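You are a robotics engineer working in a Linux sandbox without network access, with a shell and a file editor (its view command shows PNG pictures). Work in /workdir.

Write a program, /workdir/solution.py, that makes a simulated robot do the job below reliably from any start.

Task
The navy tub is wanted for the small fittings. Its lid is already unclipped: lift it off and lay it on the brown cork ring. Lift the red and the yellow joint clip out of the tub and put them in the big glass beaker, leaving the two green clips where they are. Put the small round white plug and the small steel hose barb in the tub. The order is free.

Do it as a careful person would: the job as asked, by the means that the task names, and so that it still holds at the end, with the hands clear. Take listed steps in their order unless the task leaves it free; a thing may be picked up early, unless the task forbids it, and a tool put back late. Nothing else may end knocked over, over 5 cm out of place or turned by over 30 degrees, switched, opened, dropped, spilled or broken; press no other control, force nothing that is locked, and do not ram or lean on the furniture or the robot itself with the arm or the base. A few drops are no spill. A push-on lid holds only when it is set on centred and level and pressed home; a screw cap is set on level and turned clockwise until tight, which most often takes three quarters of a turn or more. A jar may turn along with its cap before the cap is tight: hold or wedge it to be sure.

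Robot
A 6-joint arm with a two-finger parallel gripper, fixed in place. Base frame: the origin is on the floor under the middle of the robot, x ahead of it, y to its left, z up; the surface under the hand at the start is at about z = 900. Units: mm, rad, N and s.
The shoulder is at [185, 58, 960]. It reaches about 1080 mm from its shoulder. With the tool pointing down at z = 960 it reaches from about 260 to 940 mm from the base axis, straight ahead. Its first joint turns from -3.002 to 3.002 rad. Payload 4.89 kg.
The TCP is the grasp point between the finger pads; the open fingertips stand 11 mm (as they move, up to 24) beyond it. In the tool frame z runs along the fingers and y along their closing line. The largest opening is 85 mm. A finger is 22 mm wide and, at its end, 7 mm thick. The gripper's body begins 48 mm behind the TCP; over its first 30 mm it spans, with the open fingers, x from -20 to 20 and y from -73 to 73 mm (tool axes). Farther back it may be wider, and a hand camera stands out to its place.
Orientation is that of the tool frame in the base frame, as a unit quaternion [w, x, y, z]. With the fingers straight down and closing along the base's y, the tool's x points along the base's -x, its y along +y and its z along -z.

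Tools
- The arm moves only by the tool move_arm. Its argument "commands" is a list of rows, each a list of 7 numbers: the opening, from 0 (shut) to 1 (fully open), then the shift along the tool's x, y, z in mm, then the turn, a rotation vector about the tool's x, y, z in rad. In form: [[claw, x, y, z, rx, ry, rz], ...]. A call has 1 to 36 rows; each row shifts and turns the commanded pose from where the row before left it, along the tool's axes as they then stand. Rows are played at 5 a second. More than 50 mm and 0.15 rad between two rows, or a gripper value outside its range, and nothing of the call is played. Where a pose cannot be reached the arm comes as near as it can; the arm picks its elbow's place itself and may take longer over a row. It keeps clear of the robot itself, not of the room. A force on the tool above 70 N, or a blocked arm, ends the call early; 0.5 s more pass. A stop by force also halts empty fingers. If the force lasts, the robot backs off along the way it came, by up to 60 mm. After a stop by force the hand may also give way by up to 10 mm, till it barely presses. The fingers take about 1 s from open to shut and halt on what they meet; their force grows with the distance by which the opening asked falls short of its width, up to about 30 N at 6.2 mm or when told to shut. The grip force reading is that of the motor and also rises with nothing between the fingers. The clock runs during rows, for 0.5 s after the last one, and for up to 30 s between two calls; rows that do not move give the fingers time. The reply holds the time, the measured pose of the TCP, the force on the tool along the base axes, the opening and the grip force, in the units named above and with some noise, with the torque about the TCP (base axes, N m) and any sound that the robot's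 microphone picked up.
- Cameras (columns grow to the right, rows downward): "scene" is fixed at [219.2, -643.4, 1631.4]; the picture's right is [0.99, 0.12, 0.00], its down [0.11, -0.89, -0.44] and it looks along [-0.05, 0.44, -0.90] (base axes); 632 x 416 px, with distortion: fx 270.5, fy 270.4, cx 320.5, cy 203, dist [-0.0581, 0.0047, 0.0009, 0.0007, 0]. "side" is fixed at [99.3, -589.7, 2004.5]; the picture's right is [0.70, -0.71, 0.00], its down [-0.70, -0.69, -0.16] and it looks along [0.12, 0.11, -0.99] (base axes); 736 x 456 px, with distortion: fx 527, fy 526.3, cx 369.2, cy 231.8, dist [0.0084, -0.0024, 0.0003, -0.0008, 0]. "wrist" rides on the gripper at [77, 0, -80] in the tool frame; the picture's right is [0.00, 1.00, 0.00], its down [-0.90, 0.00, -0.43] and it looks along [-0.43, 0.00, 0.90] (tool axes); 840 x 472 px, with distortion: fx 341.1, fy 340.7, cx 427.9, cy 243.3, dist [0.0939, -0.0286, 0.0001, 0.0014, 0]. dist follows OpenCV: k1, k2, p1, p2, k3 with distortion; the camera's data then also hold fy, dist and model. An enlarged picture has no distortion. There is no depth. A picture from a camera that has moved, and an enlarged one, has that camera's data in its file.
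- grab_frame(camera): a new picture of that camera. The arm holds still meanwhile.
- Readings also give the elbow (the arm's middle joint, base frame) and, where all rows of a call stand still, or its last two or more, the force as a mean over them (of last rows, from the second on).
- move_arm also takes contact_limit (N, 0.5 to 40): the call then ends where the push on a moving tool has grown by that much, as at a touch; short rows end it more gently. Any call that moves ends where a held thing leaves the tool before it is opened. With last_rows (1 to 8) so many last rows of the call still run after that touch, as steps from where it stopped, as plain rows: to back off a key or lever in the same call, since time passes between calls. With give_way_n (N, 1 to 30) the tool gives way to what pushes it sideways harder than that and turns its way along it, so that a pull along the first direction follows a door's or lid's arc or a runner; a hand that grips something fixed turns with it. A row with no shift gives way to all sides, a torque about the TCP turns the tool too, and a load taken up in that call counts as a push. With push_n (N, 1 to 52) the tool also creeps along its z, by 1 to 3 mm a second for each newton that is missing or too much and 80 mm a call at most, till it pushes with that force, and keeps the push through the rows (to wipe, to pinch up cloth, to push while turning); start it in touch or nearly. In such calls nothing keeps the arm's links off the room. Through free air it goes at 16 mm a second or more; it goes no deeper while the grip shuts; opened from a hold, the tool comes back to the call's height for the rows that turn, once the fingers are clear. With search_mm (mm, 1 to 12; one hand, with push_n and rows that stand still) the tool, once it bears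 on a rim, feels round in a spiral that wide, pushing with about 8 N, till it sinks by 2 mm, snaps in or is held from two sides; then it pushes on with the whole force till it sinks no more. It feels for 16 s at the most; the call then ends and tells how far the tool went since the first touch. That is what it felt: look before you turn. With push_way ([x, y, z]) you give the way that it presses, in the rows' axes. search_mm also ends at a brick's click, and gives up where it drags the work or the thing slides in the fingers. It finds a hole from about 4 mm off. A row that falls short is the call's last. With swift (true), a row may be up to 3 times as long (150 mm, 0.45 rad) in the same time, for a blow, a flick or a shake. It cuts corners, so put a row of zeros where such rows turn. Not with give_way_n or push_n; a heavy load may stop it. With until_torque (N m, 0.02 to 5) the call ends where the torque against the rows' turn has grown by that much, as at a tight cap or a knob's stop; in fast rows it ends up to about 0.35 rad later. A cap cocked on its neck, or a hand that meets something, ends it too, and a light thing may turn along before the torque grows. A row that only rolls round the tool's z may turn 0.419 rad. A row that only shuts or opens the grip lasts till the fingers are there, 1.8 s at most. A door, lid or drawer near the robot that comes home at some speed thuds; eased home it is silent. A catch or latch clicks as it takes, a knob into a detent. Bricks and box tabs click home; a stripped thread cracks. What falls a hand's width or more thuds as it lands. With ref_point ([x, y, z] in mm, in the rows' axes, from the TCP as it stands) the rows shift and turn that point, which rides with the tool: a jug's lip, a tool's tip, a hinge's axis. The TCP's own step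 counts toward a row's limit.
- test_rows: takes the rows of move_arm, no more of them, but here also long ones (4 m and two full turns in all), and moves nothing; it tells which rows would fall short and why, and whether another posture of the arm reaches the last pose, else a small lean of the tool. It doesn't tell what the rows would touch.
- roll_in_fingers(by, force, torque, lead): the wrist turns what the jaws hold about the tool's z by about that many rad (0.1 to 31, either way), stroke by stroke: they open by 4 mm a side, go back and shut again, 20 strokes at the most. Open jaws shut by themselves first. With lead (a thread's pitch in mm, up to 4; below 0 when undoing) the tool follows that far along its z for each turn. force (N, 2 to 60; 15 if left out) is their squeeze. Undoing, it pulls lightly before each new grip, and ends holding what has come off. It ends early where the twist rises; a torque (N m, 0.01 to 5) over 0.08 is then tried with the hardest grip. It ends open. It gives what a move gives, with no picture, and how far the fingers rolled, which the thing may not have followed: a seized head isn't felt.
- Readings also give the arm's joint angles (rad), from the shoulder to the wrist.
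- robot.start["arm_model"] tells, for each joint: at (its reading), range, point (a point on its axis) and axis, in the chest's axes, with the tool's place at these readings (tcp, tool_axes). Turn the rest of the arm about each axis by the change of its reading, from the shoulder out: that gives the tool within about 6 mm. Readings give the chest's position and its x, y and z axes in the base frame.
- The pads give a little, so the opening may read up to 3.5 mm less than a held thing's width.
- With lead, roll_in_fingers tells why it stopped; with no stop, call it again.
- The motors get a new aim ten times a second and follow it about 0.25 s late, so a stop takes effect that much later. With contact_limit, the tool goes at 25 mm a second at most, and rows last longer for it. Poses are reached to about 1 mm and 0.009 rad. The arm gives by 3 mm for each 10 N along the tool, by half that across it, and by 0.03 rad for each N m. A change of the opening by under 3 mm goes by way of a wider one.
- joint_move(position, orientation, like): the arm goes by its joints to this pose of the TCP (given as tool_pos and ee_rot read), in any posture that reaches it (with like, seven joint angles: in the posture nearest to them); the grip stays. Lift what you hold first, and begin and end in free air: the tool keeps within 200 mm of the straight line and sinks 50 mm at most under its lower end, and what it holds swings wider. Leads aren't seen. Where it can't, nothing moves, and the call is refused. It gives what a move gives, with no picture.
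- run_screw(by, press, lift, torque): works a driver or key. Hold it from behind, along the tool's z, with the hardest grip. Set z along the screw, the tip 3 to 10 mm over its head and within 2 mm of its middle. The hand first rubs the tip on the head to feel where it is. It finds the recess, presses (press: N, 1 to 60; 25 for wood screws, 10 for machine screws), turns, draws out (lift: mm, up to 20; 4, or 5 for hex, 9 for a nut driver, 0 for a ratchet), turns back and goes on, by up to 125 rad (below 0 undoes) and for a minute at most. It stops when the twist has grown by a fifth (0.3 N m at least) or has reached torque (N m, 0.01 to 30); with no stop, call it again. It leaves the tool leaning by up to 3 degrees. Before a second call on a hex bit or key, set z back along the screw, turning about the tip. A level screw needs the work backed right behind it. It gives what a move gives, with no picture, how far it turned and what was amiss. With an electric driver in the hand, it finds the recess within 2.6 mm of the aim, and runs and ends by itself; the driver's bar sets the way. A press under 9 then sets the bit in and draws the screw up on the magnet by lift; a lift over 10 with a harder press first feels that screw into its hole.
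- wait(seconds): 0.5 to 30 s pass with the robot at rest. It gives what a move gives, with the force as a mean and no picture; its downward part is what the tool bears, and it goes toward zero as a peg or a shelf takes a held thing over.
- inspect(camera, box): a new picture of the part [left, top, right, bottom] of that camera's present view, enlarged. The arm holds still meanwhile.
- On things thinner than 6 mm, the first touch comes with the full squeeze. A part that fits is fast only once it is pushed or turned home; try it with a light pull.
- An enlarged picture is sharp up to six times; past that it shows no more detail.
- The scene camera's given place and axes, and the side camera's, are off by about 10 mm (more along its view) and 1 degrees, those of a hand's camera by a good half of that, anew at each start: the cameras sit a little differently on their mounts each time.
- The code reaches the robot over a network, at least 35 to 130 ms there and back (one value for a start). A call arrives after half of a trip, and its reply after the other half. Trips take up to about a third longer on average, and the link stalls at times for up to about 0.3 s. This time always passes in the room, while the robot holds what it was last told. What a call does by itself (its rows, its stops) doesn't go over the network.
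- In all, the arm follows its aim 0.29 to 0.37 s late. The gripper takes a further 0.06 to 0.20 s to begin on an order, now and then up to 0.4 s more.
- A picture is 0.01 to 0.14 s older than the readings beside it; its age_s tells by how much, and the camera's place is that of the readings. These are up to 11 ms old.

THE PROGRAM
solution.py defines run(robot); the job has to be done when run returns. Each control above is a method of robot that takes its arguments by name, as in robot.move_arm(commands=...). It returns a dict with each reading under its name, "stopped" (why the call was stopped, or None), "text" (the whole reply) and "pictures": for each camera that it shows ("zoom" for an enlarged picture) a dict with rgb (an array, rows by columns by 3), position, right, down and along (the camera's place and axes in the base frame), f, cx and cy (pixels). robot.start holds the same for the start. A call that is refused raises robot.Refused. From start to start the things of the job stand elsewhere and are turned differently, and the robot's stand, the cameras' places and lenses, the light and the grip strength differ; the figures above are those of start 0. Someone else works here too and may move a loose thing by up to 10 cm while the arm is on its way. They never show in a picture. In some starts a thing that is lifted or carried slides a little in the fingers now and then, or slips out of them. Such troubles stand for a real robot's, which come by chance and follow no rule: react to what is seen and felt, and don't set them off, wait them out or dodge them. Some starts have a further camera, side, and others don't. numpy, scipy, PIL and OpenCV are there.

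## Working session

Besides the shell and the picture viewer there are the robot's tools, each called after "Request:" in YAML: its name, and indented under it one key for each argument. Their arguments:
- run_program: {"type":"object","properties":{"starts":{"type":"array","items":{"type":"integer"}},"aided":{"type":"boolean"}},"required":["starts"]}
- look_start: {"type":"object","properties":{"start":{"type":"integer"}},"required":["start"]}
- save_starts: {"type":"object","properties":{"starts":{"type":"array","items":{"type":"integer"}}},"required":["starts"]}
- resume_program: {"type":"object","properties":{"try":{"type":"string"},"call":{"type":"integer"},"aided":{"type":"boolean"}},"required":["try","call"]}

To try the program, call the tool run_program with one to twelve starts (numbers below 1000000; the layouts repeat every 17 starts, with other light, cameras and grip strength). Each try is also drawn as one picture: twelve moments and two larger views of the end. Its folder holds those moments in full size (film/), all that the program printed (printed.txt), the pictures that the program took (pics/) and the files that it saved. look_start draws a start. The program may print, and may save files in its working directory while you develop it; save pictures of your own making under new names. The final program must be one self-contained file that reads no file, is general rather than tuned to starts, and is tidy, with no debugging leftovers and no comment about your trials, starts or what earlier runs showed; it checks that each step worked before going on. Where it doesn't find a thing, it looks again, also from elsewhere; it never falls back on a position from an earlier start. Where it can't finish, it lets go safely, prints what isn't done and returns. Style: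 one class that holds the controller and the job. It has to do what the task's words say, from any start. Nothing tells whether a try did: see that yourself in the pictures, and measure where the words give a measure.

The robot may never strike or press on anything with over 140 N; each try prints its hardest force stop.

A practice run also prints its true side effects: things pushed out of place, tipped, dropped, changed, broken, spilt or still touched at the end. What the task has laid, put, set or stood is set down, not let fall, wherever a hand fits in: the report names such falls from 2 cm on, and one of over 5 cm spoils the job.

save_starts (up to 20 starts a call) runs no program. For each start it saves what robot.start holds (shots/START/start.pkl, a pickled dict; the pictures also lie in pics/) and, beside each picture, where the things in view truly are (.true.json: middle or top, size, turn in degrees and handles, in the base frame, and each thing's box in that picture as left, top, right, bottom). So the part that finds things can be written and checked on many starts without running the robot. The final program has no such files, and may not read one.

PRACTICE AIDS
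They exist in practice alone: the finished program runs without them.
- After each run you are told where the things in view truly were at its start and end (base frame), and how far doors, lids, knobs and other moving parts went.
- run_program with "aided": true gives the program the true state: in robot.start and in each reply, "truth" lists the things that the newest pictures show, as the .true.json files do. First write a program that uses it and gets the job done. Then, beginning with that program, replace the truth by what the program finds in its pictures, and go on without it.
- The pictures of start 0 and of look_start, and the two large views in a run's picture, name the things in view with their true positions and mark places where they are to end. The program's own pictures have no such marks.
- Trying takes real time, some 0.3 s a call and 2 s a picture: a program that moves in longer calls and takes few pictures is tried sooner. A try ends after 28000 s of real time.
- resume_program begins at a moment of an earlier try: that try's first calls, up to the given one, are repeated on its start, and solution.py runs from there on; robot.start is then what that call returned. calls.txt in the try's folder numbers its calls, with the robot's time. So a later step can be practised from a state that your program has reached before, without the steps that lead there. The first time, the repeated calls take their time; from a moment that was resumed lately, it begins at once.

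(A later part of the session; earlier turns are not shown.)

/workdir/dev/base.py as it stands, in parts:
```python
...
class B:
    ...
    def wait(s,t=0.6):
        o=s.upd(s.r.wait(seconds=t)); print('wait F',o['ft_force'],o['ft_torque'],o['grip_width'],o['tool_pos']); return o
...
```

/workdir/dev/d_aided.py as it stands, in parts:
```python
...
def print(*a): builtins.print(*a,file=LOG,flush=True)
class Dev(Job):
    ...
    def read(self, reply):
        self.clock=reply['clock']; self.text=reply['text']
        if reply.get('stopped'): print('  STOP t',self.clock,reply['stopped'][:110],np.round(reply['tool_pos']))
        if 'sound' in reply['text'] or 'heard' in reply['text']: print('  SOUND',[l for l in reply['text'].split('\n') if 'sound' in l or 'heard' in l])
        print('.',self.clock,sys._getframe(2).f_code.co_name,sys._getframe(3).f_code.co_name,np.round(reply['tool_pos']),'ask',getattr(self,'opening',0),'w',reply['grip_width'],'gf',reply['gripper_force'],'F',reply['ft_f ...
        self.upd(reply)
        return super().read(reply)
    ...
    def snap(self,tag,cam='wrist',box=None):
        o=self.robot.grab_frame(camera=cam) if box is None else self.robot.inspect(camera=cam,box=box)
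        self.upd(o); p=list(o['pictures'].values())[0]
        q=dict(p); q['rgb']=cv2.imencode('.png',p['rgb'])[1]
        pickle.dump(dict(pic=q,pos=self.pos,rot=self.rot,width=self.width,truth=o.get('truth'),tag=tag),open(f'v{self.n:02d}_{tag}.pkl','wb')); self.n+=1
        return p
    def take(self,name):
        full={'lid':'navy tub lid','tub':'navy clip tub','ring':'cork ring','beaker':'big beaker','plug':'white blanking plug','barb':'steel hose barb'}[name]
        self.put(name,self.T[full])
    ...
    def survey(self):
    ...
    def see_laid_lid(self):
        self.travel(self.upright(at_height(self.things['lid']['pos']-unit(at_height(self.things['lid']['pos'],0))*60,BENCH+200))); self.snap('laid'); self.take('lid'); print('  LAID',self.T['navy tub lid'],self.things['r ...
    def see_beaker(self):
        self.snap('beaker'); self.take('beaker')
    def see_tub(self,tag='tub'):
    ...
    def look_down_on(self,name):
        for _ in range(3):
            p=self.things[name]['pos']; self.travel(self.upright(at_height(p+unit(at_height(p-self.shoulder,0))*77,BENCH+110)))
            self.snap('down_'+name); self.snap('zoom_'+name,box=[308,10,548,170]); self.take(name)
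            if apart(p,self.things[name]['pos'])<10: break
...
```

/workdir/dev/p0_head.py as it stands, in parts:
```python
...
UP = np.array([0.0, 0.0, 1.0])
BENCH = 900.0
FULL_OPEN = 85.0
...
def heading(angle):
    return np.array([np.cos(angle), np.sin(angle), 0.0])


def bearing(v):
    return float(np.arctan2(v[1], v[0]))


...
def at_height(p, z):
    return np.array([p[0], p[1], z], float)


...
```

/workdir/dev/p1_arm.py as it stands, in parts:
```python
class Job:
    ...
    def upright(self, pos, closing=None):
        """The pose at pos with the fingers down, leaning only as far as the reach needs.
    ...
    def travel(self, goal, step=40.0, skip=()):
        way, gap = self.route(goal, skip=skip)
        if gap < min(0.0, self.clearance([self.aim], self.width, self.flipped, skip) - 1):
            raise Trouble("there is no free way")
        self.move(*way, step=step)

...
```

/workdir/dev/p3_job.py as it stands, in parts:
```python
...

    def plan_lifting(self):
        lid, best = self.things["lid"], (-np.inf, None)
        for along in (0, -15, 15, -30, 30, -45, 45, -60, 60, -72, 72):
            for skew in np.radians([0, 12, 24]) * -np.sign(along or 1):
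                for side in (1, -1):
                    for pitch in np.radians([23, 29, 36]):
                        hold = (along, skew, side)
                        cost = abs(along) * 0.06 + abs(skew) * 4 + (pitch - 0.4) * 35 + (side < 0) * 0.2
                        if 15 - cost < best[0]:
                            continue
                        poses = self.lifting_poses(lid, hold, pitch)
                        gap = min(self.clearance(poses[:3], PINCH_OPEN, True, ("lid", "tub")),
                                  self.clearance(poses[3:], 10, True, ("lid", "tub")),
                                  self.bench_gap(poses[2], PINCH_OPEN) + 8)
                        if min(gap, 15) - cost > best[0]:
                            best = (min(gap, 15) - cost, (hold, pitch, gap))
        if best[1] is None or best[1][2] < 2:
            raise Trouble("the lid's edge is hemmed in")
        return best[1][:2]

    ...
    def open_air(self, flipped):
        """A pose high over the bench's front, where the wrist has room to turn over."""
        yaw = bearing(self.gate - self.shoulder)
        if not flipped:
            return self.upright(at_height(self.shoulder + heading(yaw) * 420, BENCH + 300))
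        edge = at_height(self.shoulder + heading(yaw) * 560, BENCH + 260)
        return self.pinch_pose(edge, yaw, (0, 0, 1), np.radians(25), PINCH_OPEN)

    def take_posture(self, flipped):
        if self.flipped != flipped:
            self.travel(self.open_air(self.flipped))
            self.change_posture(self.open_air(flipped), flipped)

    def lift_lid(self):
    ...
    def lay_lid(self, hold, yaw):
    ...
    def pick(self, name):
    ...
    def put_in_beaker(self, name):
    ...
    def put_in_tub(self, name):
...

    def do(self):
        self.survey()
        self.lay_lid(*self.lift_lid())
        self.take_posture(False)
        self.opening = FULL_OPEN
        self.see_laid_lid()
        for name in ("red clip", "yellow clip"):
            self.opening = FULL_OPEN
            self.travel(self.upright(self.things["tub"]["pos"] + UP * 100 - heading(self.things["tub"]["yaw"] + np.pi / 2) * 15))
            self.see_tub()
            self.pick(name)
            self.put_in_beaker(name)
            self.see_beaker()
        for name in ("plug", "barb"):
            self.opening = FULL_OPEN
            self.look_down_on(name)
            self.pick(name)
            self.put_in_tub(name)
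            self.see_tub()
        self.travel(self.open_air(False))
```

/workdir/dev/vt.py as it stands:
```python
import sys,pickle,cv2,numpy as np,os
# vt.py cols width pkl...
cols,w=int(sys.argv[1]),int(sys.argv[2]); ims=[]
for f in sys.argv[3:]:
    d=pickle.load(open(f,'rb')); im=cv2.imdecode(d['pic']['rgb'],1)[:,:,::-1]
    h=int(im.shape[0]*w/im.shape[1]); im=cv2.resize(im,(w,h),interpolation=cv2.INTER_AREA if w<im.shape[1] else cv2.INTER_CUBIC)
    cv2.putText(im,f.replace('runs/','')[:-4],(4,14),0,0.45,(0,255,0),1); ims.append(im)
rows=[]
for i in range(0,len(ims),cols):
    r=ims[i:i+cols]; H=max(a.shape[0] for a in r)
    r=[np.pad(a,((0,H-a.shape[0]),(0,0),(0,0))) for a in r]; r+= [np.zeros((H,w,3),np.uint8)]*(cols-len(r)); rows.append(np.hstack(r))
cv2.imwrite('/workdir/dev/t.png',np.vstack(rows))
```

View /workdir/dev/t.png

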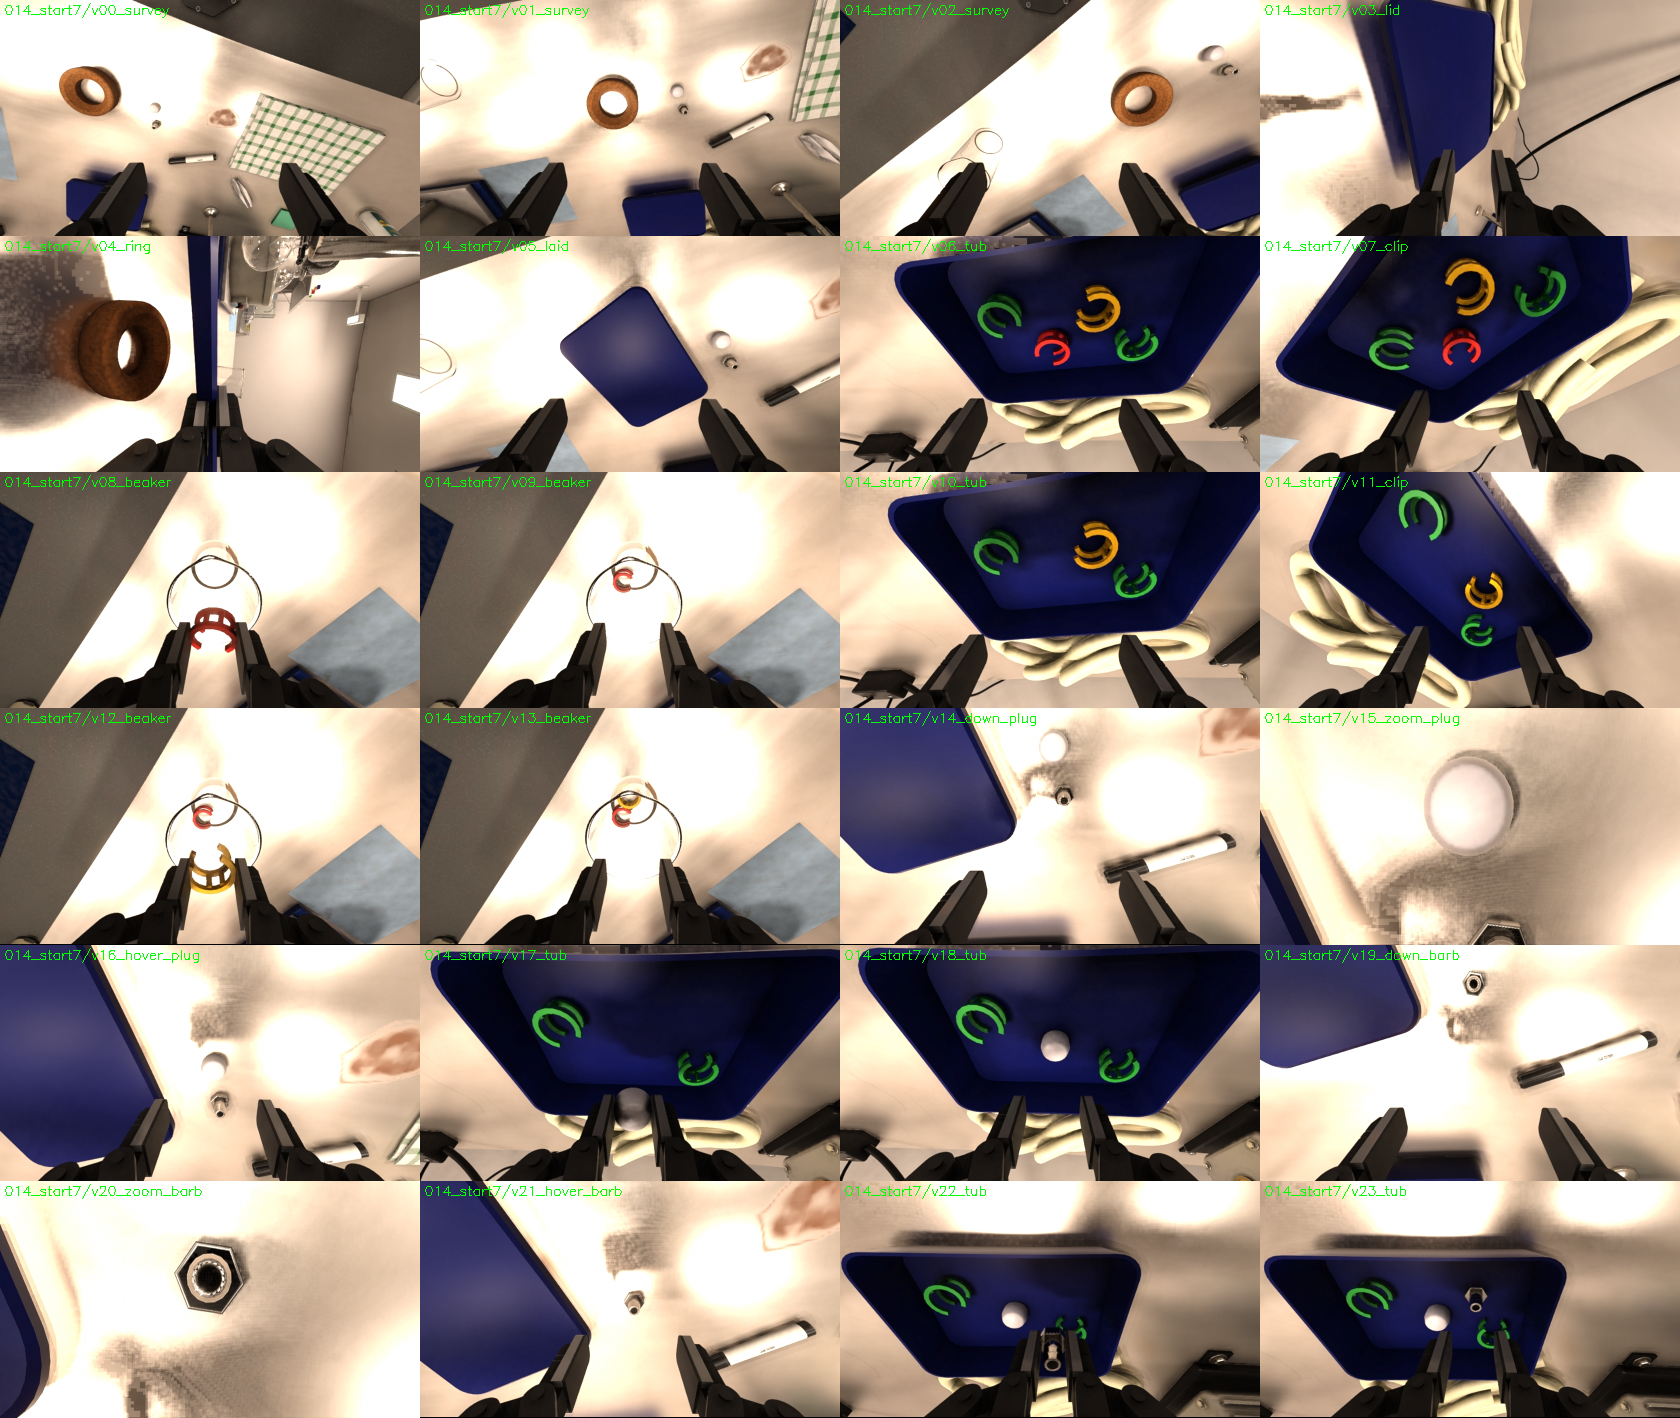

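```bash
cd /workdir && python3 - <<'E'
import pickle,glob
for f in sorted(glob.glob('runs/014_start3/v*.pkl'))[6:]:
    d=pickle.load(open(f,'rb'))
    print(f[-18:],[ (t['centre'],t['yaw']) for t in d['truth'] if t['name']=='joint clip'])
E
cat runs/014_start3/calls.txt | tail -12 | cut -c1-150;  python3 dev/vt.py 3 560 $(ls runs/014_start3/v*.pkl | tail -8 | head -6)
```

```text
start3/v06_tub.pkl [([578.0, -693.0, 913.0], 5.0), ([580.0, -638.0, 913.0], -65.0), ([519.0, -694.0, 913.0], 75.0), ([636.0, -640.0, 913.0], -135.0)]
tart3/v07_clip.pkl [([578.0, -693.0, 913.0], 5.0), ([580.0, -638.0, 913.0], -65.0), ([519.0, -694.0, 913.0], 75.0), ([636.0, -640.0, 913.0], -135.0)]
rt3/v08_beaker.pkl [([127.0, -540.0, 1058.0], 7.0)]
rt3/v09_beaker.pkl [([128.0, -520.0, 916.0], -18.0)]
start3/v10_tub.pkl [([580.0, -638.0, 913.0], -65.0), ([520.0, -695.0, 913.0], 75.0), ([636.0, -640.0, 913.0], -135.0)]
tart3/v11_clip.pkl [([580.0, -638.0, 913.0], -65.0), ([636.0, -640.0, 913.0], -135.0), ([520.0, -695.0, 913.0], 75.0)]
t3/v12_trouble.pkl [([557.0, -675.0, 913.0], -62.0), ([636.0, -640.0, 913.0], -135.0), ([520.0, -695.0, 913.0], 75.0)]
t3/v13_trouble.pkl [([557.0, -675.0, 913.0], -62.0), ([636.0, -640.0, 913.0], -135.0), ([520.0, -695.0, 913.0], 75.0)]
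_trouble_scene.pkl [([128.0, -520.0, 916.0], -18.0), ([557.0, -675.0, 913.0], -62.0), ([636.0, -640.0, 913.0], -135.0), ([520.0, -695.0, 913.0], 75.0)]
44 84.9 s move_arm
45 84.9 s grab_frame
46 88.1 s move_arm
47 88.2 s grab_frame
48 90.0 s move_arm
49 92.5 s move_arm
50 94.2 s move_arm
51 96.3 s move_arm
52 96.4 s grab_frame
53 99.0 s wait
54 99.0 s grab_frame
55 99.1 s grab_frame
```

View /workdir/dev/t.png

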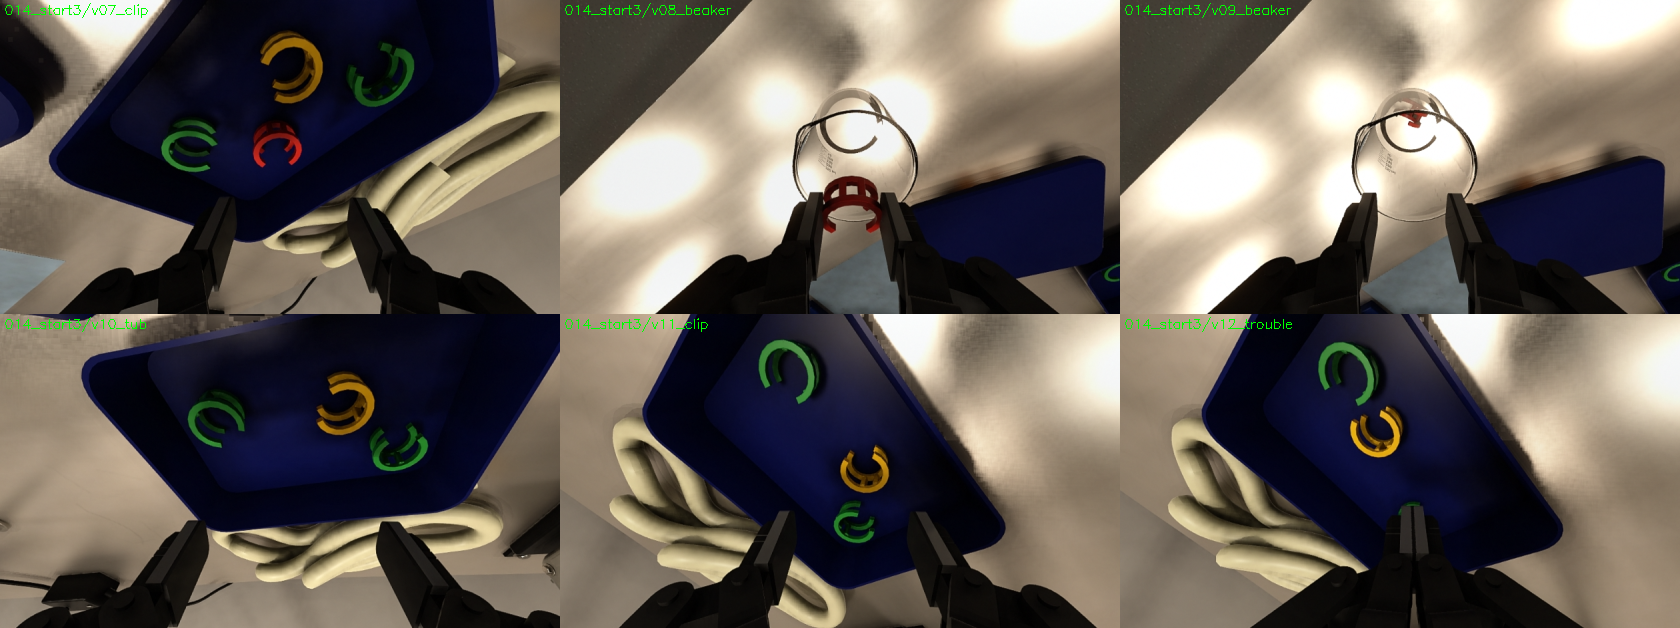

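```bash
cd /workdir && python3 - <<'E'
s=open('dev/d_aided.py').read()
new='''    def do(self):
        self.survey()
        self.lay_lid(*self.lift_lid())
        self.take_posture(False)
        self.opening = FULL_OPEN
        self.see_laid_lid()
        for name in ("red clip", "yellow clip","plug","barb"):
            for k in range(3):
                try:
                    self.load=np.zeros((0,4)); self.opening = FULL_OPEN
                    if 'clip' in name:
                        self.travel(self.upright(self.things["tub"]["pos"] + UP * 100 - heading(self.things["tub"]["yaw"] + np.pi / 2) * 15))
                        self.see_tub()
                        self.pick(name); self.put_in_beaker(name); self.see_beaker()
                    else:
                        self.take(name); self.look_down_on(name); self.pick(name); self.put_in_tub(name); self.see_tub()
                    break
                except Trouble as e:
                    print('  RETRY',name,e,'t',self.clock,np.round(self.pos),self.width); self.read(self.robot.wait(seconds=2)); self.snap('retry'); self.snap('retry_scene','scene')
                    print('   ',[(t['centre'],t['tilt']) for t in self.clips],[(self.T[n]['centre'],self.T[n]['tilt']) for n in ('white blanking plug','steel hose barb')])
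                    if self.width>6 and len(self.load): raise
        self.travel(self.open_air(False))
        self.opening=FULL_OPEN
        a=bearing(self.things['tub']['pos']-self.shoulder)
        for d,r,z in [(0.4,380,330),(-0.1,450,290),(-0.55,430,280)]:
            self.travel(self.upright(at_height(self.shoulder+heading(a+d)*r,BENCH+z))); self.snap('final')
    def plan_lifting(self):'''
s=s.replace("    def plan_lifting(self):",new,1)
open('dev/d_aided.py','w').write(s)
E
cat dev/p0_head.py dev/p1_arm.py dev/p3_job.py dev/d_aided.py > solution.py
python3 - <<'E'
import pickle,numpy as np
from scipy.spatial.transform import Rotation as R
for i in range(17):
    s=pickle.load(open(f'/workdir/shots/{i}/start.pkl','rb')); p=s['pictures']['wrist']; w,x,y,z=s['ee_rot']; r=R.from_quat([x,y,z,w]).as_matrix()
    print(i,np.round((np.array(p['position'])-s['tool_pos'])@r,1),np.round(np.array(p['along'])@r,3),p['rgb'].shape[:2],p['f'],p['cx'],p['cy'],np.round(p['dist'],3),list(s['pictures']),s['tool_pos'])
E
```

```text
0 [ 77.4  -0.4 -80.2] [-0.431 -0.001  0.902] (472, 840) 341.1 427.9 243.3 [ 0.094 -0.029  0.     0.001  0.   ] ['scene', 'wrist', 'side'] [343.8, -296.7, 1303.6]
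1 [ 76.9   0.9 -80.4] [-0.429  0.     0.903] (472, 840) 341.1 427.9 243.3 [ 0.094 -0.029  0.     0.001  0.   ] ['scene', 'wrist', 'side'] [75.5, -500.6, 1211.0]
2 [ 76.8   0.5 -80.1] [-0.431 -0.002  0.902] (472, 840) 341.1 427.9 243.3 [ 0.094 -0.029  0.     0.001  0.   ] ['scene', 'wrist', 'side'] [332.6, -199.8, 1316.2]
3 [ 76.7  -0.5 -80.4] [-0.43  -0.001  0.903] (472, 840) 341.1 427.9 243.3 [ 0.094 -0.029  0.     0.001  0.   ] ['scene', 'wrist', 'side'] [443.8, -231.5, 1245.9]
4 [ 76.7   0.3 -80.5] [-0.43   0.001  0.903] (472, 840) 341.1 427.9 243.3 [ 0.094 -0.029  0.     0.001  0.   ] ['scene', 'wrist', 'side'] [216.1, -322.2, 1292.2]
5 [ 77.1  -0.8 -80.2] [-0.43  -0.     0.903] (472, 840) 341.1 427.9 243.3 [ 0.094 -0.029  0.     0.001  0.   ] ['scene', 'wrist', 'side'] [145.3, -484.6, 1262.9]
6 [ 76.   -0.6 -80.5] [-0.43  -0.001  0.903] (472, 840) 341.1 427.9 243.3 [ 0.094 -0.029  0.     0.001  0.   ] ['scene', 'wrist', 'side'] [396.1, -293.5, 1257.3]
7 [ 76.9  -0.4 -80.3] [-0.429 -0.001  0.903] (472, 840) 341.1 427.9 243.3 [ 0.094 -0.029  0.     0.001  0.   ] ['scene', 'wrist', 'side'] [382.2, -66.9, 1340.7]
8 [ 76.5   0.8 -80. ] [-0.431  0.001  0.902] (472, 840) 341.1 427.9 243.3 [ 0.094 -0.029  0.     0.001  0.   ] ['scene', 'wrist', 'side'] [305.9, -348.8, 1329.3]
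9 [ 77.2  -0.7 -80.3] [-0.431 -0.001  0.902] (472, 840) 341.1 427.9 243.3 [ 0.094 -0.029  0.     0.001  0.   ] ['scene', 'wrist', 'side'] [73.9, -468.6, 1211.2]
10 [ 76.4  -0.2 -80.1] [-0.43  -0.001  0.903] (472, 840) 341.1 427.9 243.3 [ 0.094 -0.029  0.     0.001  0.   ] ['scene', 'wrist', 'side'] [369.7, -117.9, 1305.9]
11 [ 76.8  -0.7 -80. ] [-0.43   0.002  0.903] (472, 840) 341.1 427.9 243.3 [ 0.094 -0.029  0.     0.001  0.   ] ['scene', 'wrist', 'side'] [362.3, 138.9, 1340.2]
12 [ 77.3  -0.6 -80.4] [-0.43   0.001  0.903] (472, 840) 341.1 427.9 243.3 [ 0.094 -0.029  0.     0.001  0.   ] ['scene', 'wrist', 'side'] [387.0, 25.2, 1305.5]
13 [ 76.6   0.5 -80.3] [-0.43  -0.001  0.903] (472, 840) 341.1 427.9 243.3 [ 0.094 -0.029  0.     0.001  0.   ] ['scene', 'wrist', 'side'] [320.4, -343.8, 1265.1]
14 [ 76.6  -0.8 -80.4] [-0.43  -0.001  0.903] (472, 840) 341.1 427.9 243.3 [ 0.094 -0.029  0.     0.001  0.   ] ['scene', 'wrist', 'side'] [330.4, -352.3, 1274.1]
15 [ 77.2  -1.  -80.2] [-0.431  0.     0.902] (472, 840) 341.1 427.9 243.3 [ 0.094 -0.029  0.     0.001  0.   ] ['scene', 'wrist', 'side'] [345.7, -315.8, 1311.5]
16 [ 77.6   0.2 -80.4] [-0.431  0.     0.902] (472, 840) 341.1 427.9 243.3 [ 0.094 -0.029  0.     0.001  0.   ] ['scene', 'wrist', 'side'] [477.8, -266.1, 1248.8]
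```

Request:
run_program:
  starts: [1,2,4,5,6,8,9]
  aided: true

```text
start 1: the program ran to its end; ended at 84 s after 45 calls; force stops 0; side effects: none; picture: runs/015_start1/film.png
truly, at the start (base frame, mm): navy tub lid middle [561.0, -582.0, 943.0], turned -135.0 degrees; cork ring middle [463.0, -418.0, 915.0], turned 54.0 degrees; big beaker middle [133.0, -523.0, 960.0], turned -43.0 degrees; white blanking plug middle [371.0, -243.0, 910.0], turned 172.0 degrees; navy clip tub middle [578.0, -596.0, 920.0], turned -132.0 degrees; steel hose barb middle [270.0, -409.0, 913.0], turned 71.0 degrees; receiving flask middle [229.0, -856.0, 1059.0], turned -135.0 degrees; blue shop towel middle [237.0, -771.0, 900.0], its own corners [[212.0, -622.0, 901.0], [86.0, -757.0, 900.0], [262.0, -921.0, 900.0], [388.0, -786.0, 900.0]], 100% lying open
truly, at the end (base frame, mm): navy tub lid middle [466.0, -420.0, 933.0], turned -135.0 degrees; cork ring middle [463.0, -418.0, 915.0], turned 54.0 degrees; joint clip middle [218.0, -484.0, 912.0], turned 119.0 degrees; big beaker middle [133.0, -523.0, 960.0], turned -43.0 degrees; joint clip middle [580.0, -567.0, 913.0], turned -65.0 degrees; white blanking plug middle [371.0, -243.0, 910.0], turned 172.0 degrees; navy clip tub middle [578.0, -596.0, 920.0], turned -132.0 degrees; steel hose barb middle [270.0, -409.0, 913.0], turned 71.0 degrees; joint clip middle [519.0, -624.0, 913.0], turned 75.0 degrees; joint clip middle [636.0, -569.0, 913.0], turned -135.0 degrees; glass-fibre rope middle [711.0, -678.0, 920.0]; marker pen middle [545.0, -290.0, 909.0], turned -110.0 degrees; blue shop towel middle [237.0, -771.0, 900.0], its own corners [[212.0, -622.0, 901.0], [86.0,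 -757.0, 900.0], [262.0, -921.0, 900.0], [388.0, -786.0, 900.0]], 100% lying open; earth lead middle [637.0, -978.0, 913.0]; yellow vent valve middle [677.0, -320.0, 1259.0], turned to 0.0 degrees (shut 0.0, open 90.0); receiving flask middle [229.0, -856.0, 1059.0], turned -135.0 degrees
truly, parts that move: yellow vent valve turns from 0 (shut) to 90 (open) degrees: 0 at the start, 0 to 0 on the way, 0 at the end; red vacuum valve turns from 0 (shut) to 90 (open) degrees: 0 at the start, 0 to 0 on the way, 0 at the end; stirrer dial turns from 0 (shut) to 270 (open) degrees: 0 at the start, 0 to 0 on the way, 0 at the end
TROUBLE 'red clip'

start 2: the program ran to its end; ended at 164 s after 91 calls; force stops 0; side effects: none; picture: runs/015_start2/film.png
truly, at the start (base frame, mm): navy tub lid middle [809.0, -15.0, 943.0], turned -90.0 degrees; cork ring middle [564.0, -49.0, 915.0], turned 28.0 degrees; big beaker middle [369.0, -202.0, 960.0], turned -33.0 degrees; white blanking plug middle [360.0, -17.0, 910.0], turned 51.0 degrees; navy clip tub middle [830.0, -13.0, 920.0], turned -87.0 degrees; steel hose barb middle [328.0, -104.0, 913.0], turned -112.0 degrees; hose flange clamp wing nut middle [695.0, -384.0, 1460.0], turned to -0.0 degrees (shut 0.0, open 180.0)
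truly, at the end (base frame, mm): navy tub lid middle [570.0, -50.0, 933.0], turned -100.0 degrees; cork ring middle [564.0, -49.0, 915.0], turned 28.0 degrees; joint clip middle [367.0, -217.0, 916.0], turned 4.0 degrees; big beaker middle [369.0, -202.0, 960.0], turned -33.0 degrees; joint clip middle [395.0, -198.0, 916.0], turned -77.0 degrees; white blanking plug middle [829.0, -13.0, 914.0], turned 65.0 degrees; navy clip tub middle [830.0, -13.0, 920.0], turned -87.0 degrees; steel hose barb middle [328.0, -104.0, 913.0], turned -112.0 degrees; black joint clamp middle [730.0, -440.0, 1133.0], turned to 0.0 degrees (shut 0.0, open 100.0); joint clamp lock screw middle [722.0, -463.0, 1134.0], turned to 0.0 degrees (shut 0.0, open 180.0); hose flange clamp wing nut middle [695.0, -384.0, 1460.0], turned to -0.0 degrees (shut 0.0, open 180.0); receiving flask middle [767.0, -443.0, 1059.0], turned -90.0 degrees; blue shop towel middle [713.0, -378.0, 900.0], its own corners [[590.0, -290.0, 901.0], [596.0, -475.0, 900.0], [836.0, -466.0, 900.0], [830.0, -282.0, 900.0]], 100% lying open
truly, parts that move: hose flange clamp wing nut turns from 0 (shut) to 180 (open) degrees: -0 at the start, -0 to -0 on the way, -0 at the end; black joint clamp turns from 0 (shut) to 100 (open) degrees: 0 at the start, 0 to 0 on the way, 0 at the end; joint clamp lock screw turns from 0 (shut) to 180 (open) degrees: 0 at the start, 0 to 0 on the way, 0 at the end; yellow vent valve turns from 0 (shut) to 90 (open) degrees: 0 at the start, 0 to 0 on the way, 0 at the end; red vacuum valve turns from 0 (shut) to 90 (open) degrees: 0 at the start, 0 to 0 on the way, 0 at the end

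start 4: the program ran to its end; ended at 202 s after 110 calls; force stops 0; side effects: none; picture: runs/015_start4/film.png
truly, at the start (base frame, mm): navy tub lid middle [597.0, -618.0, 943.0], turned -135.0 degrees; cork ring middle [423.0, -499.0, 915.0], turned 38.0 degrees; big beaker middle [135.0, -487.0, 960.0], turned -108.0 degrees; white blanking plug middle [277.0, -334.0, 910.0], turned -177.0 degrees; navy clip tub middle [613.0, -631.0, 920.0], turned -132.0 degrees; steel hose barb middle [293.0, -219.0, 913.0], turned -3.0 degrees
truly, at the end (base frame, mm): navy tub lid middle [425.0, -501.0, 933.0], turned -135.0 degrees; cork ring middle [423.0, -499.0, 915.0], turned 38.0 degrees; joint clip middle [146.0, -478.0, 913.0], turned -172.0 degrees; big beaker middle [135.0, -487.0, 960.0], turned -108.0 degrees; joint clip middle [128.0, -508.0, 916.0], turned 151.0 degrees; white blanking plug middle [615.0, -635.0, 914.0], turned -171.0 degrees; navy clip tub middle [613.0, -631.0, 920.0], turned -132.0 degrees; steel hose barb middle [620.0, -584.0, 917.0], turned 18.0 degrees
truly, parts that move: yellow vent valve turns from 0 (shut) to 90 (open) degrees: 0 at the start, 0 to 0 on the way, 0 at the end; red vacuum valve turns from 0 (shut) to 90 (open) degrees: 0 at the start, 0 to 0 on the way, 0 at the end; black joint clamp turns from 0 (shut) to 100 (open) degrees: 0 at the start, 0 to 0 on the way, 0 at the end; joint clamp lock screw turns from 0 (shut) to 180 (open) degrees: 0 at the start, 0 to 0 on the way, 0 at the end; hose flange clamp wing nut turns from 0 (shut) to 180 (open) degrees: -0 at the start, -0 to -0 on the way, -0 at the end

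start 5: the program ran to its end; ended at 192 s after 98 calls; force stops 0; side effects: none; picture: runs/015_start5/film.png
truly, at the start (base frame, mm): navy tub lid middle [597.0, -618.0, 943.0], turned -135.0 degrees; cork ring middle [346.0, -472.0, 915.0], turned -156.0 degrees; big beaker middle [137.0, -647.0, 960.0], turned -129.0 degrees; white blanking plug middle [272.0, -208.0, 910.0], turned 62.0 degrees; navy clip tub middle [613.0, -631.0, 920.0], turned -132.0 degrees; steel hose barb middle [422.0, -248.0, 913.0], turned 20.0 degrees; black joint clamp middle [241.0, -863.0, 1133.0], turned to 0.0 degrees (shut 0.0, open 100.0); joint clamp lock screw middle [219.0, -873.0, 1134.0], turned to 0.0 degrees (shut 0.0, open 180.0)
truly, at the end (base frame, mm): navy tub lid middle [348.0, -476.0, 933.0], turned -146.0 degrees; cork ring middle [346.0, -472.0, 915.0], turned -156.0 degrees; joint clip middle [130.0, -631.0, 916.0], turned 6.0 degrees; big beaker middle [137.0, -647.0, 960.0], turned -129.0 degrees; joint clip middle [133.0, -664.0, 916.0], turned -84.0 degrees; white blanking plug middle [584.0, -632.0, 914.0], turned 55.0 degrees; navy clip tub middle [613.0, -631.0, 920.0], turned -132.0 degrees; steel hose barb middle [619.0, -584.0, 917.0], turned 17.0 degrees
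truly, parts that move: black joint clamp turns from 0 (shut) to 100 (open) degrees: 0 at the start, 0 to 0 on the way, 0 at the end; joint clamp lock screw turns from 0 (shut) to 180 (open) degrees: 0 at the start, 0 to 0 on the way, 0 at the end; stirrer dial turns from 0 (shut) to 270 (open) degrees: 0 at the start, 0 to 0 on the way, 0 at the end; mantle heat switch turns from 0 (shut) to 24 (open) degrees: -0 at the start, -0 to -0 on the way, -0 at the end; big flange clamp turns from 0 (shut) to 60 (open) degrees: -0 at the start, -0 to -0 on the way, -0 at the end

start 6: the program ran to its end; ended at 179 s after 100 calls; force stops 0; side effects: none; picture: runs/015_start6/film.png
truly, at the start (base frame, mm): navy tub lid middle [597.0, -618.0, 943.0], turned -135.0 degrees; cork ring middle [504.0, -514.0, 915.0], turned 45.0 degrees; big beaker middle [287.0, -518.0, 960.0], turned 80.0 degrees; white blanking plug middle [351.0, -421.0, 910.0], turned 23.0 degrees; navy clip tub middle [613.0, -631.0, 920.0], turned -132.0 degrees; steel hose barb middle [417.0, -284.0, 913.0], turned 48.0 degrees; yellow vent valve middle [713.0, -355.0, 1259.0], turned to 0.0 degrees (shut 0.0, open 90.0); red vacuum valve middle [782.0, -357.0, 1268.0], turned to 0.0 degrees (shut 0.0, open 90.0); marker pen middle [580.0, -325.0, 909.0], turned -110.0 degrees
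truly, at the end (base frame, mm): navy tub lid middle [497.0, -511.0, 933.0], turned -135.0 degrees; cork ring middle [504.0, -514.0, 915.0], turned 45.0 degrees; joint clip middle [306.0, -513.0, 918.0], turned 99.0 degrees; big beaker middle [287.0, -518.0, 960.0], turned 80.0 degrees; joint clip middle [271.0, -503.0, 913.0], turned 19.0 degrees; white blanking plug middle [608.0, -613.0, 914.0], turned 59.0 degrees; navy clip tub middle [614.0, -631.0, 920.0], turned -132.0 degrees; steel hose barb middle [636.0, -652.0, 917.0], turned 15.0 degrees
truly, parts that move: yellow vent valve turns from 0 (shut) to 90 (open) degrees: 0 at the start, 0 to 0 on the way, 0 at the end; red vacuum valve turns from 0 (shut) to 90 (open) degrees: 0 at the start, 0 to 0 on the way, 0 at the end; black joint clamp turns from 0 (shut) to 100 (open) degrees: 0 at the start, 0 to 0 on the way, 0 at the end; joint clamp lock screw turns from 0 (shut) to 180 (open) degrees: 0 at the start, 0 to 0 on the way, 0 at the end; hose flange clamp wing nut turns from 0 (shut) to 180 (open) degrees: -0 at the start, -0 to -0 on the way, -0 at the end

start 8: the program ran to its end; ended at 181 s after 100 calls; force stops 0; side effects: none; picture: runs/015_start8/film.png
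truly, at the start (base frame, mm): navy tub lid middle [809.0, -15.0, 943.0], turned -90.0 degrees; cork ring middle [615.0, -186.0, 915.0], turned -6.0 degrees; big beaker middle [394.0, -299.0, 960.0], turned 51.0 degrees; white blanking plug middle [512.0, -93.0, 910.0], turned -20.0 degrees; navy clip tub middle [830.0, -13.0, 920.0], turned -87.0 degrees; steel hose barb middle [336.0, -60.0, 913.0], turned -121.0 degrees
truly, at the end (base frame, mm): navy tub lid middle [617.0, -188.0, 933.0], turned -110.0 degrees; cork ring middle [615.0, -186.0, 915.0], turned -6.0 degrees; joint clip middle [402.0, -275.0, 916.0], turned 1.0 degrees; big beaker middle [393.0, -299.0, 960.0], turned 51.0 degrees; joint clip middle [416.0, -301.0, 916.0], turned 80.0 degrees; white blanking plug middle [831.0, -14.0, 914.0], turned -7.0 degrees; navy clip tub middle [830.0, -13.0, 920.0], turned -87.0 degrees; steel hose barb middle [789.0, -5.0, 917.0], turned -117.0 degrees; black joint clamp middle [730.0, -440.0, 1133.0], turned to 0.0 degrees (shut 0.0, open 100.0); joint clamp lock screw middle [722.0, -463.0, 1134.0], turned to 0.0 degrees (shut 0.0, open 180.0); receiving flask middle [767.0, -443.0, 1059.0], turned -90.0 degrees; blue shop towel middle [713.0, -378.0, 900.0], its own corners [[590.0, -290.0, 901.0], [596.0, -475.0, 900.0], [836.0, -466.0, 900.0], [830.0, -282.0, 900.0]], 100% lying open
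truly, parts that move: black joint clamp turns from 0 (shut) to 100 (open) degrees: 0 at the start, 0 to 0 on the way, 0 at the end; joint clamp lock screw turns from 0 (shut) to 180 (open) degrees: 0 at the start, 0 to 0 on the way, 0 at the end; yellow vent valve turns from 0 (shut) to 90 (open) degrees: 0 at the start, 0 to 0 on the way, 0 at the end; red vacuum valve turns from 0 (shut) to 90 (open) degrees: 0 at the start, 0 to 0 on the way, 0 at the end; stirrer dial turns from 0 (shut) to 270 (open) degrees: 0 at the start, 0 to 0 on the way, 0 at the end; mantle heat switch turns from 0 (shut) to 24 (open) degrees: -0 at the start, -0 to -0 on the way, -0 at the end

start 9: the program ran to its end; ended at 219 s after 123 calls; force stops 0; side effects: none; picture: runs/015_start9/film.png
truly, at the start (base frame, mm): navy tub lid middle [632.0, -653.0, 943.0], turned -135.0 degrees; cork ring middle [416.0, -335.0, 915.0], turned 177.0 degrees; big beaker middle [140.0, -729.0, 960.0], turned 124.0 degrees; white blanking plug middle [155.0, -455.0, 910.0], turned 117.0 degrees; navy clip tub middle [649.0, -667.0, 920.0], turned -132.0 degrees; steel hose barb middle [209.0, -346.0, 913.0], turned -30.0 degrees
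truly, at the end (base frame, mm): navy tub lid middle [418.0, -338.0, 933.0], turned -145.0 degrees; cork ring middle [416.0, -335.0, 915.0], turned 177.0 degrees; joint clip middle [161.0, -729.0, 918.0], turned -106.0 degrees; big beaker middle [140.0, -729.0, 960.0], turned 124.0 degrees; joint clip middle [650.0, -638.0, 913.0], turned -65.0 degrees; white blanking plug middle [668.0, -687.0, 914.0], turned 109.0 degrees; navy clip tub middle [649.0, -667.0, 920.0], turned -132.0 degrees; steel hose barb middle [634.0, -728.0, 917.0], turned -38.0 degrees
truly, parts that move: black joint clamp turns from 0 (shut) to 100 (open) degrees: 0 at the start, 0 to 0 on the way, 0 at the end; joint clamp lock screw turns from 0 (shut) to 180 (open) degrees: 0 at the start, 0 to 0 on the way, 0 at the end; stirrer dial turns from 0 (shut) to 270 (open) degrees: 0 at the start, 0 to 0 on the way, 0 at the end; mantle heat switch turns from 0 (shut) to 24 (open) degrees: -0 at the start, -0 to -0 on the way, -0 at the end; big flange clamp turns from 0 (shut) to 60 (open) degrees: -0 at the start, -0 to -0 on the way, -0 at the end
```

```bash
cd /workdir && cat > dev/ev.sh <<'E'
for d in "$@"; do echo "== $d"; grep -v '^\. ' $d/log.txt | grep -E 'STOP|SOUND|RETRY|MOVED|TROUBLE|route gap|^    \[|Error|plan' | grep -v 'MOVED lid' | sed 's/; the commanded pose[^[]*/ /; s/the force on the tool changed by as much as was asked/TOUCH/' | cut -c1-230; done
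E
bash dev/ev.sh runs/015_start*
```

```text
== runs/015_start1
  lift plan [-30.   0.   1.] 23
  lay plan [ 0.  0. 30.] 0 29
  STOP t 74.0 stopped in row 18: the held thing left the tool [ 155. -529. 1082.]
  RETRY red clip stopped in row 18: the held thing left the tool [ 155. -529. 1082.] 0.0
    [([218.0, -484.0, 912.0], 90), ([580.0, -567.0, 913.0], 0), ([519.0, -624.0, 913.0], 0)] [([371.0, -243.0, 910.0], 0), ([270.0, -409.0, 913.0], 0)]
KeyError: 'red clip'
TROUBLE 'red clip' t 80.4 [ 568.2 -608.  1000.6] 85.2
== runs/015_start2
  lift plan [ 0.   -0.42  1.  ] 23
  lay plan [ 0.  0. 30.] -10 29
  STOP t 137.8 stopped in row 11: TOUCH [829. -13. 931.]
  route gap -5.9 to [ 400. -132. 1010.]
  RETRY barb there is no free way t 141.7 [831. -14. 992.] 38.6
    [([852.0, 47.0, 913.0], 0), ([808.0, -74.0, 913.0], 0)] [([829.0, -13.0, 914.0], 0), ([328.0, -104.0, 913.0], 0)]
  route gap -5.9 to [ 400. -132. 1010.]
  RETRY barb there is no free way t 144.7 [831. -14. 992.] 38.6
    [([852.0, 47.0, 913.0], 0), ([808.0, -74.0, 913.0], 0)] [([829.0, -13.0, 914.0], 0), ([328.0, -104.0, 913.0], 0)]
  route gap -5.9 to [ 400. -132. 1010.]
  RETRY barb there is no free way t 148.0 [831. -14. 992.] 38.6
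    [([852.0, 47.0, 913.0], 0), ([808.0, -74.0, 913.0], 0)] [([829.0, -13.0, 914.0], 0), ([328.0, -104.0, 913.0], 0)]
== runs/015_start4
  route gap -1000.0 to [ 131. -424. 1180.]
  lift plan [15.   -0.42  1.  ] 23
  lay plan [ 0.  0. 30.] 0 29
  RETRY plug the plug is not in the fingers t 130.5 [ 276. -334.  993.] 0.1
    [([146.0, -478.0, 913.0], 180), ([128.0, -508.0, 916.0], 90), ([555.0, -659.0, 913.0], 0)] [([252.0, -426.0, 910.0], 0), ([293.0, -219.0, 913.0], 0)]
  STOP t 156.7 stopped in row 11: TOUCH [ 612. -631.  935.]
  STOP t 185.7 stopped in row 11: TOUCH [ 618. -581.  934.]
== runs/015_start5
  lift plan [ 0. -0.  1.] 23
  lay plan [ 0.  0. 30.] -10 29
  STOP t 145.9 stopped in row 12: TOUCH [ 613. -632.  934.]
  STOP t 175.6 stopped in row 12: TOUCH [ 617. -581.  934.]
== runs/015_start6
  lift plan [72.   -0.42  1.  ] 23
  lay plan [-6.  6. 30.] 0 29
  STOP t 132.4 stopped in row 12: TOUCH [ 605. -610.  933.]
  MOVED barb t 142.2 [ 417. -284.  900.] -> [ 396. -196.  900.] tcp [ 418. -284.  994.]
  STOP t 163.3 stopped in row 11: TOUCH [ 629. -644.  935.]
== runs/015_start8
  lift plan [ 0. -0.  1.] 23
  lay plan [ 0.  0. 30.] -20 29
  STOP t 136.4 stopped in row 12: TOUCH [832. -14. 930.]
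  MOVED barb t 145.7 [336. -60. 900.] -> [407.  -7. 900.] tcp [336. -62. 991.]
  STOP t 165.6 stopped in row 12: TOUCH [789.  -5. 930.]
== runs/015_start9
  route gap -1000.0 to [ 133. -424. 1180.]
  lift plan [ 0. -0.  1.] 23
  lay plan [ 0.  0. 30.] -10 29
  STOP t 66.8 stopped in row 10: TOUCH [ 639. -684.  935.]
  RETRY yellow clip the yellow clip is hemmed in t 90.3 [ 640. -678. 1002.] 85.2
    [([161.0, -729.0, 918.0], 90), ([650.0, -638.0, 913.0], 0), ([590.0, -695.0, 913.0], 0), ([707.0, -640.0, 913.0], 0)] [([155.0, -455.0, 910.0], 0), ([209.0, -346.0, 913.0], 0)]
  RETRY yellow clip the yellow clip is hemmed in t 94.9 [ 640. -678. 1001.] 85.2
    [([161.0, -729.0, 918.0], 90), ([650.0, -638.0, 913.0], 0), ([590.0, -695.0, 913.0], 0), ([707.0, -640.0, 913.0], 0)] [([155.0, -455.0, 910.0], 0), ([209.0, -346.0, 913.0], 0)]
  RETRY yellow clip the yellow clip is hemmed in t 99.5 [ 640. -678. 1001.] 85.2
    [([161.0, -729.0, 918.0], 90), ([650.0, -638.0, 913.0], 0), ([590.0, -695.0, 913.0], 0), ([707.0, -640.0, 913.0], 0)] [([155.0, -455.0, 910.0], 0), ([209.0, -346.0, 913.0], 0)]
  STOP t 129.1 stopped in row 11: TOUCH [ 657. -674.  936.]
  STOP t 153.3 stopped in row 15: the held thing left the tool [ 464. -579.  993.]
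  RETRY barb stopped in row 15: the held thing left the tool [ 464. -579.  993.] 0.1
    [([161.0, -729.0, 918.0], 90), ([650.0, -638.0, 913.0], 0), ([590.0, -695.0, 913.0], 0), ([707.0, -640.0, 913.0], 0)] [([668.0, -687.0, 914.0], 0), ([372.0, -495.0, 913.0], 0)]
  STOP t 172.8 stopped in row 10: the held thing left the tool [ 512. -616.  992.]
  RETRY barb stopped in row 10: the held thing left the tool [ 512. -616.  992.] 0.0
    [([161.0, -729.0, 918.0], 90), ([650.0, -638.0, 913.0], 0), ([590.0, -695.0, 913.0], 0), ([707.0, -640.0, 913.0], 0)] [([668.0, -687.0, 914.0], 0), ([421.0, -539.0, 913.0], 0)]
  STOP t 203.4 stopped in row 10: TOUCH [ 620. -710.  936.]
```

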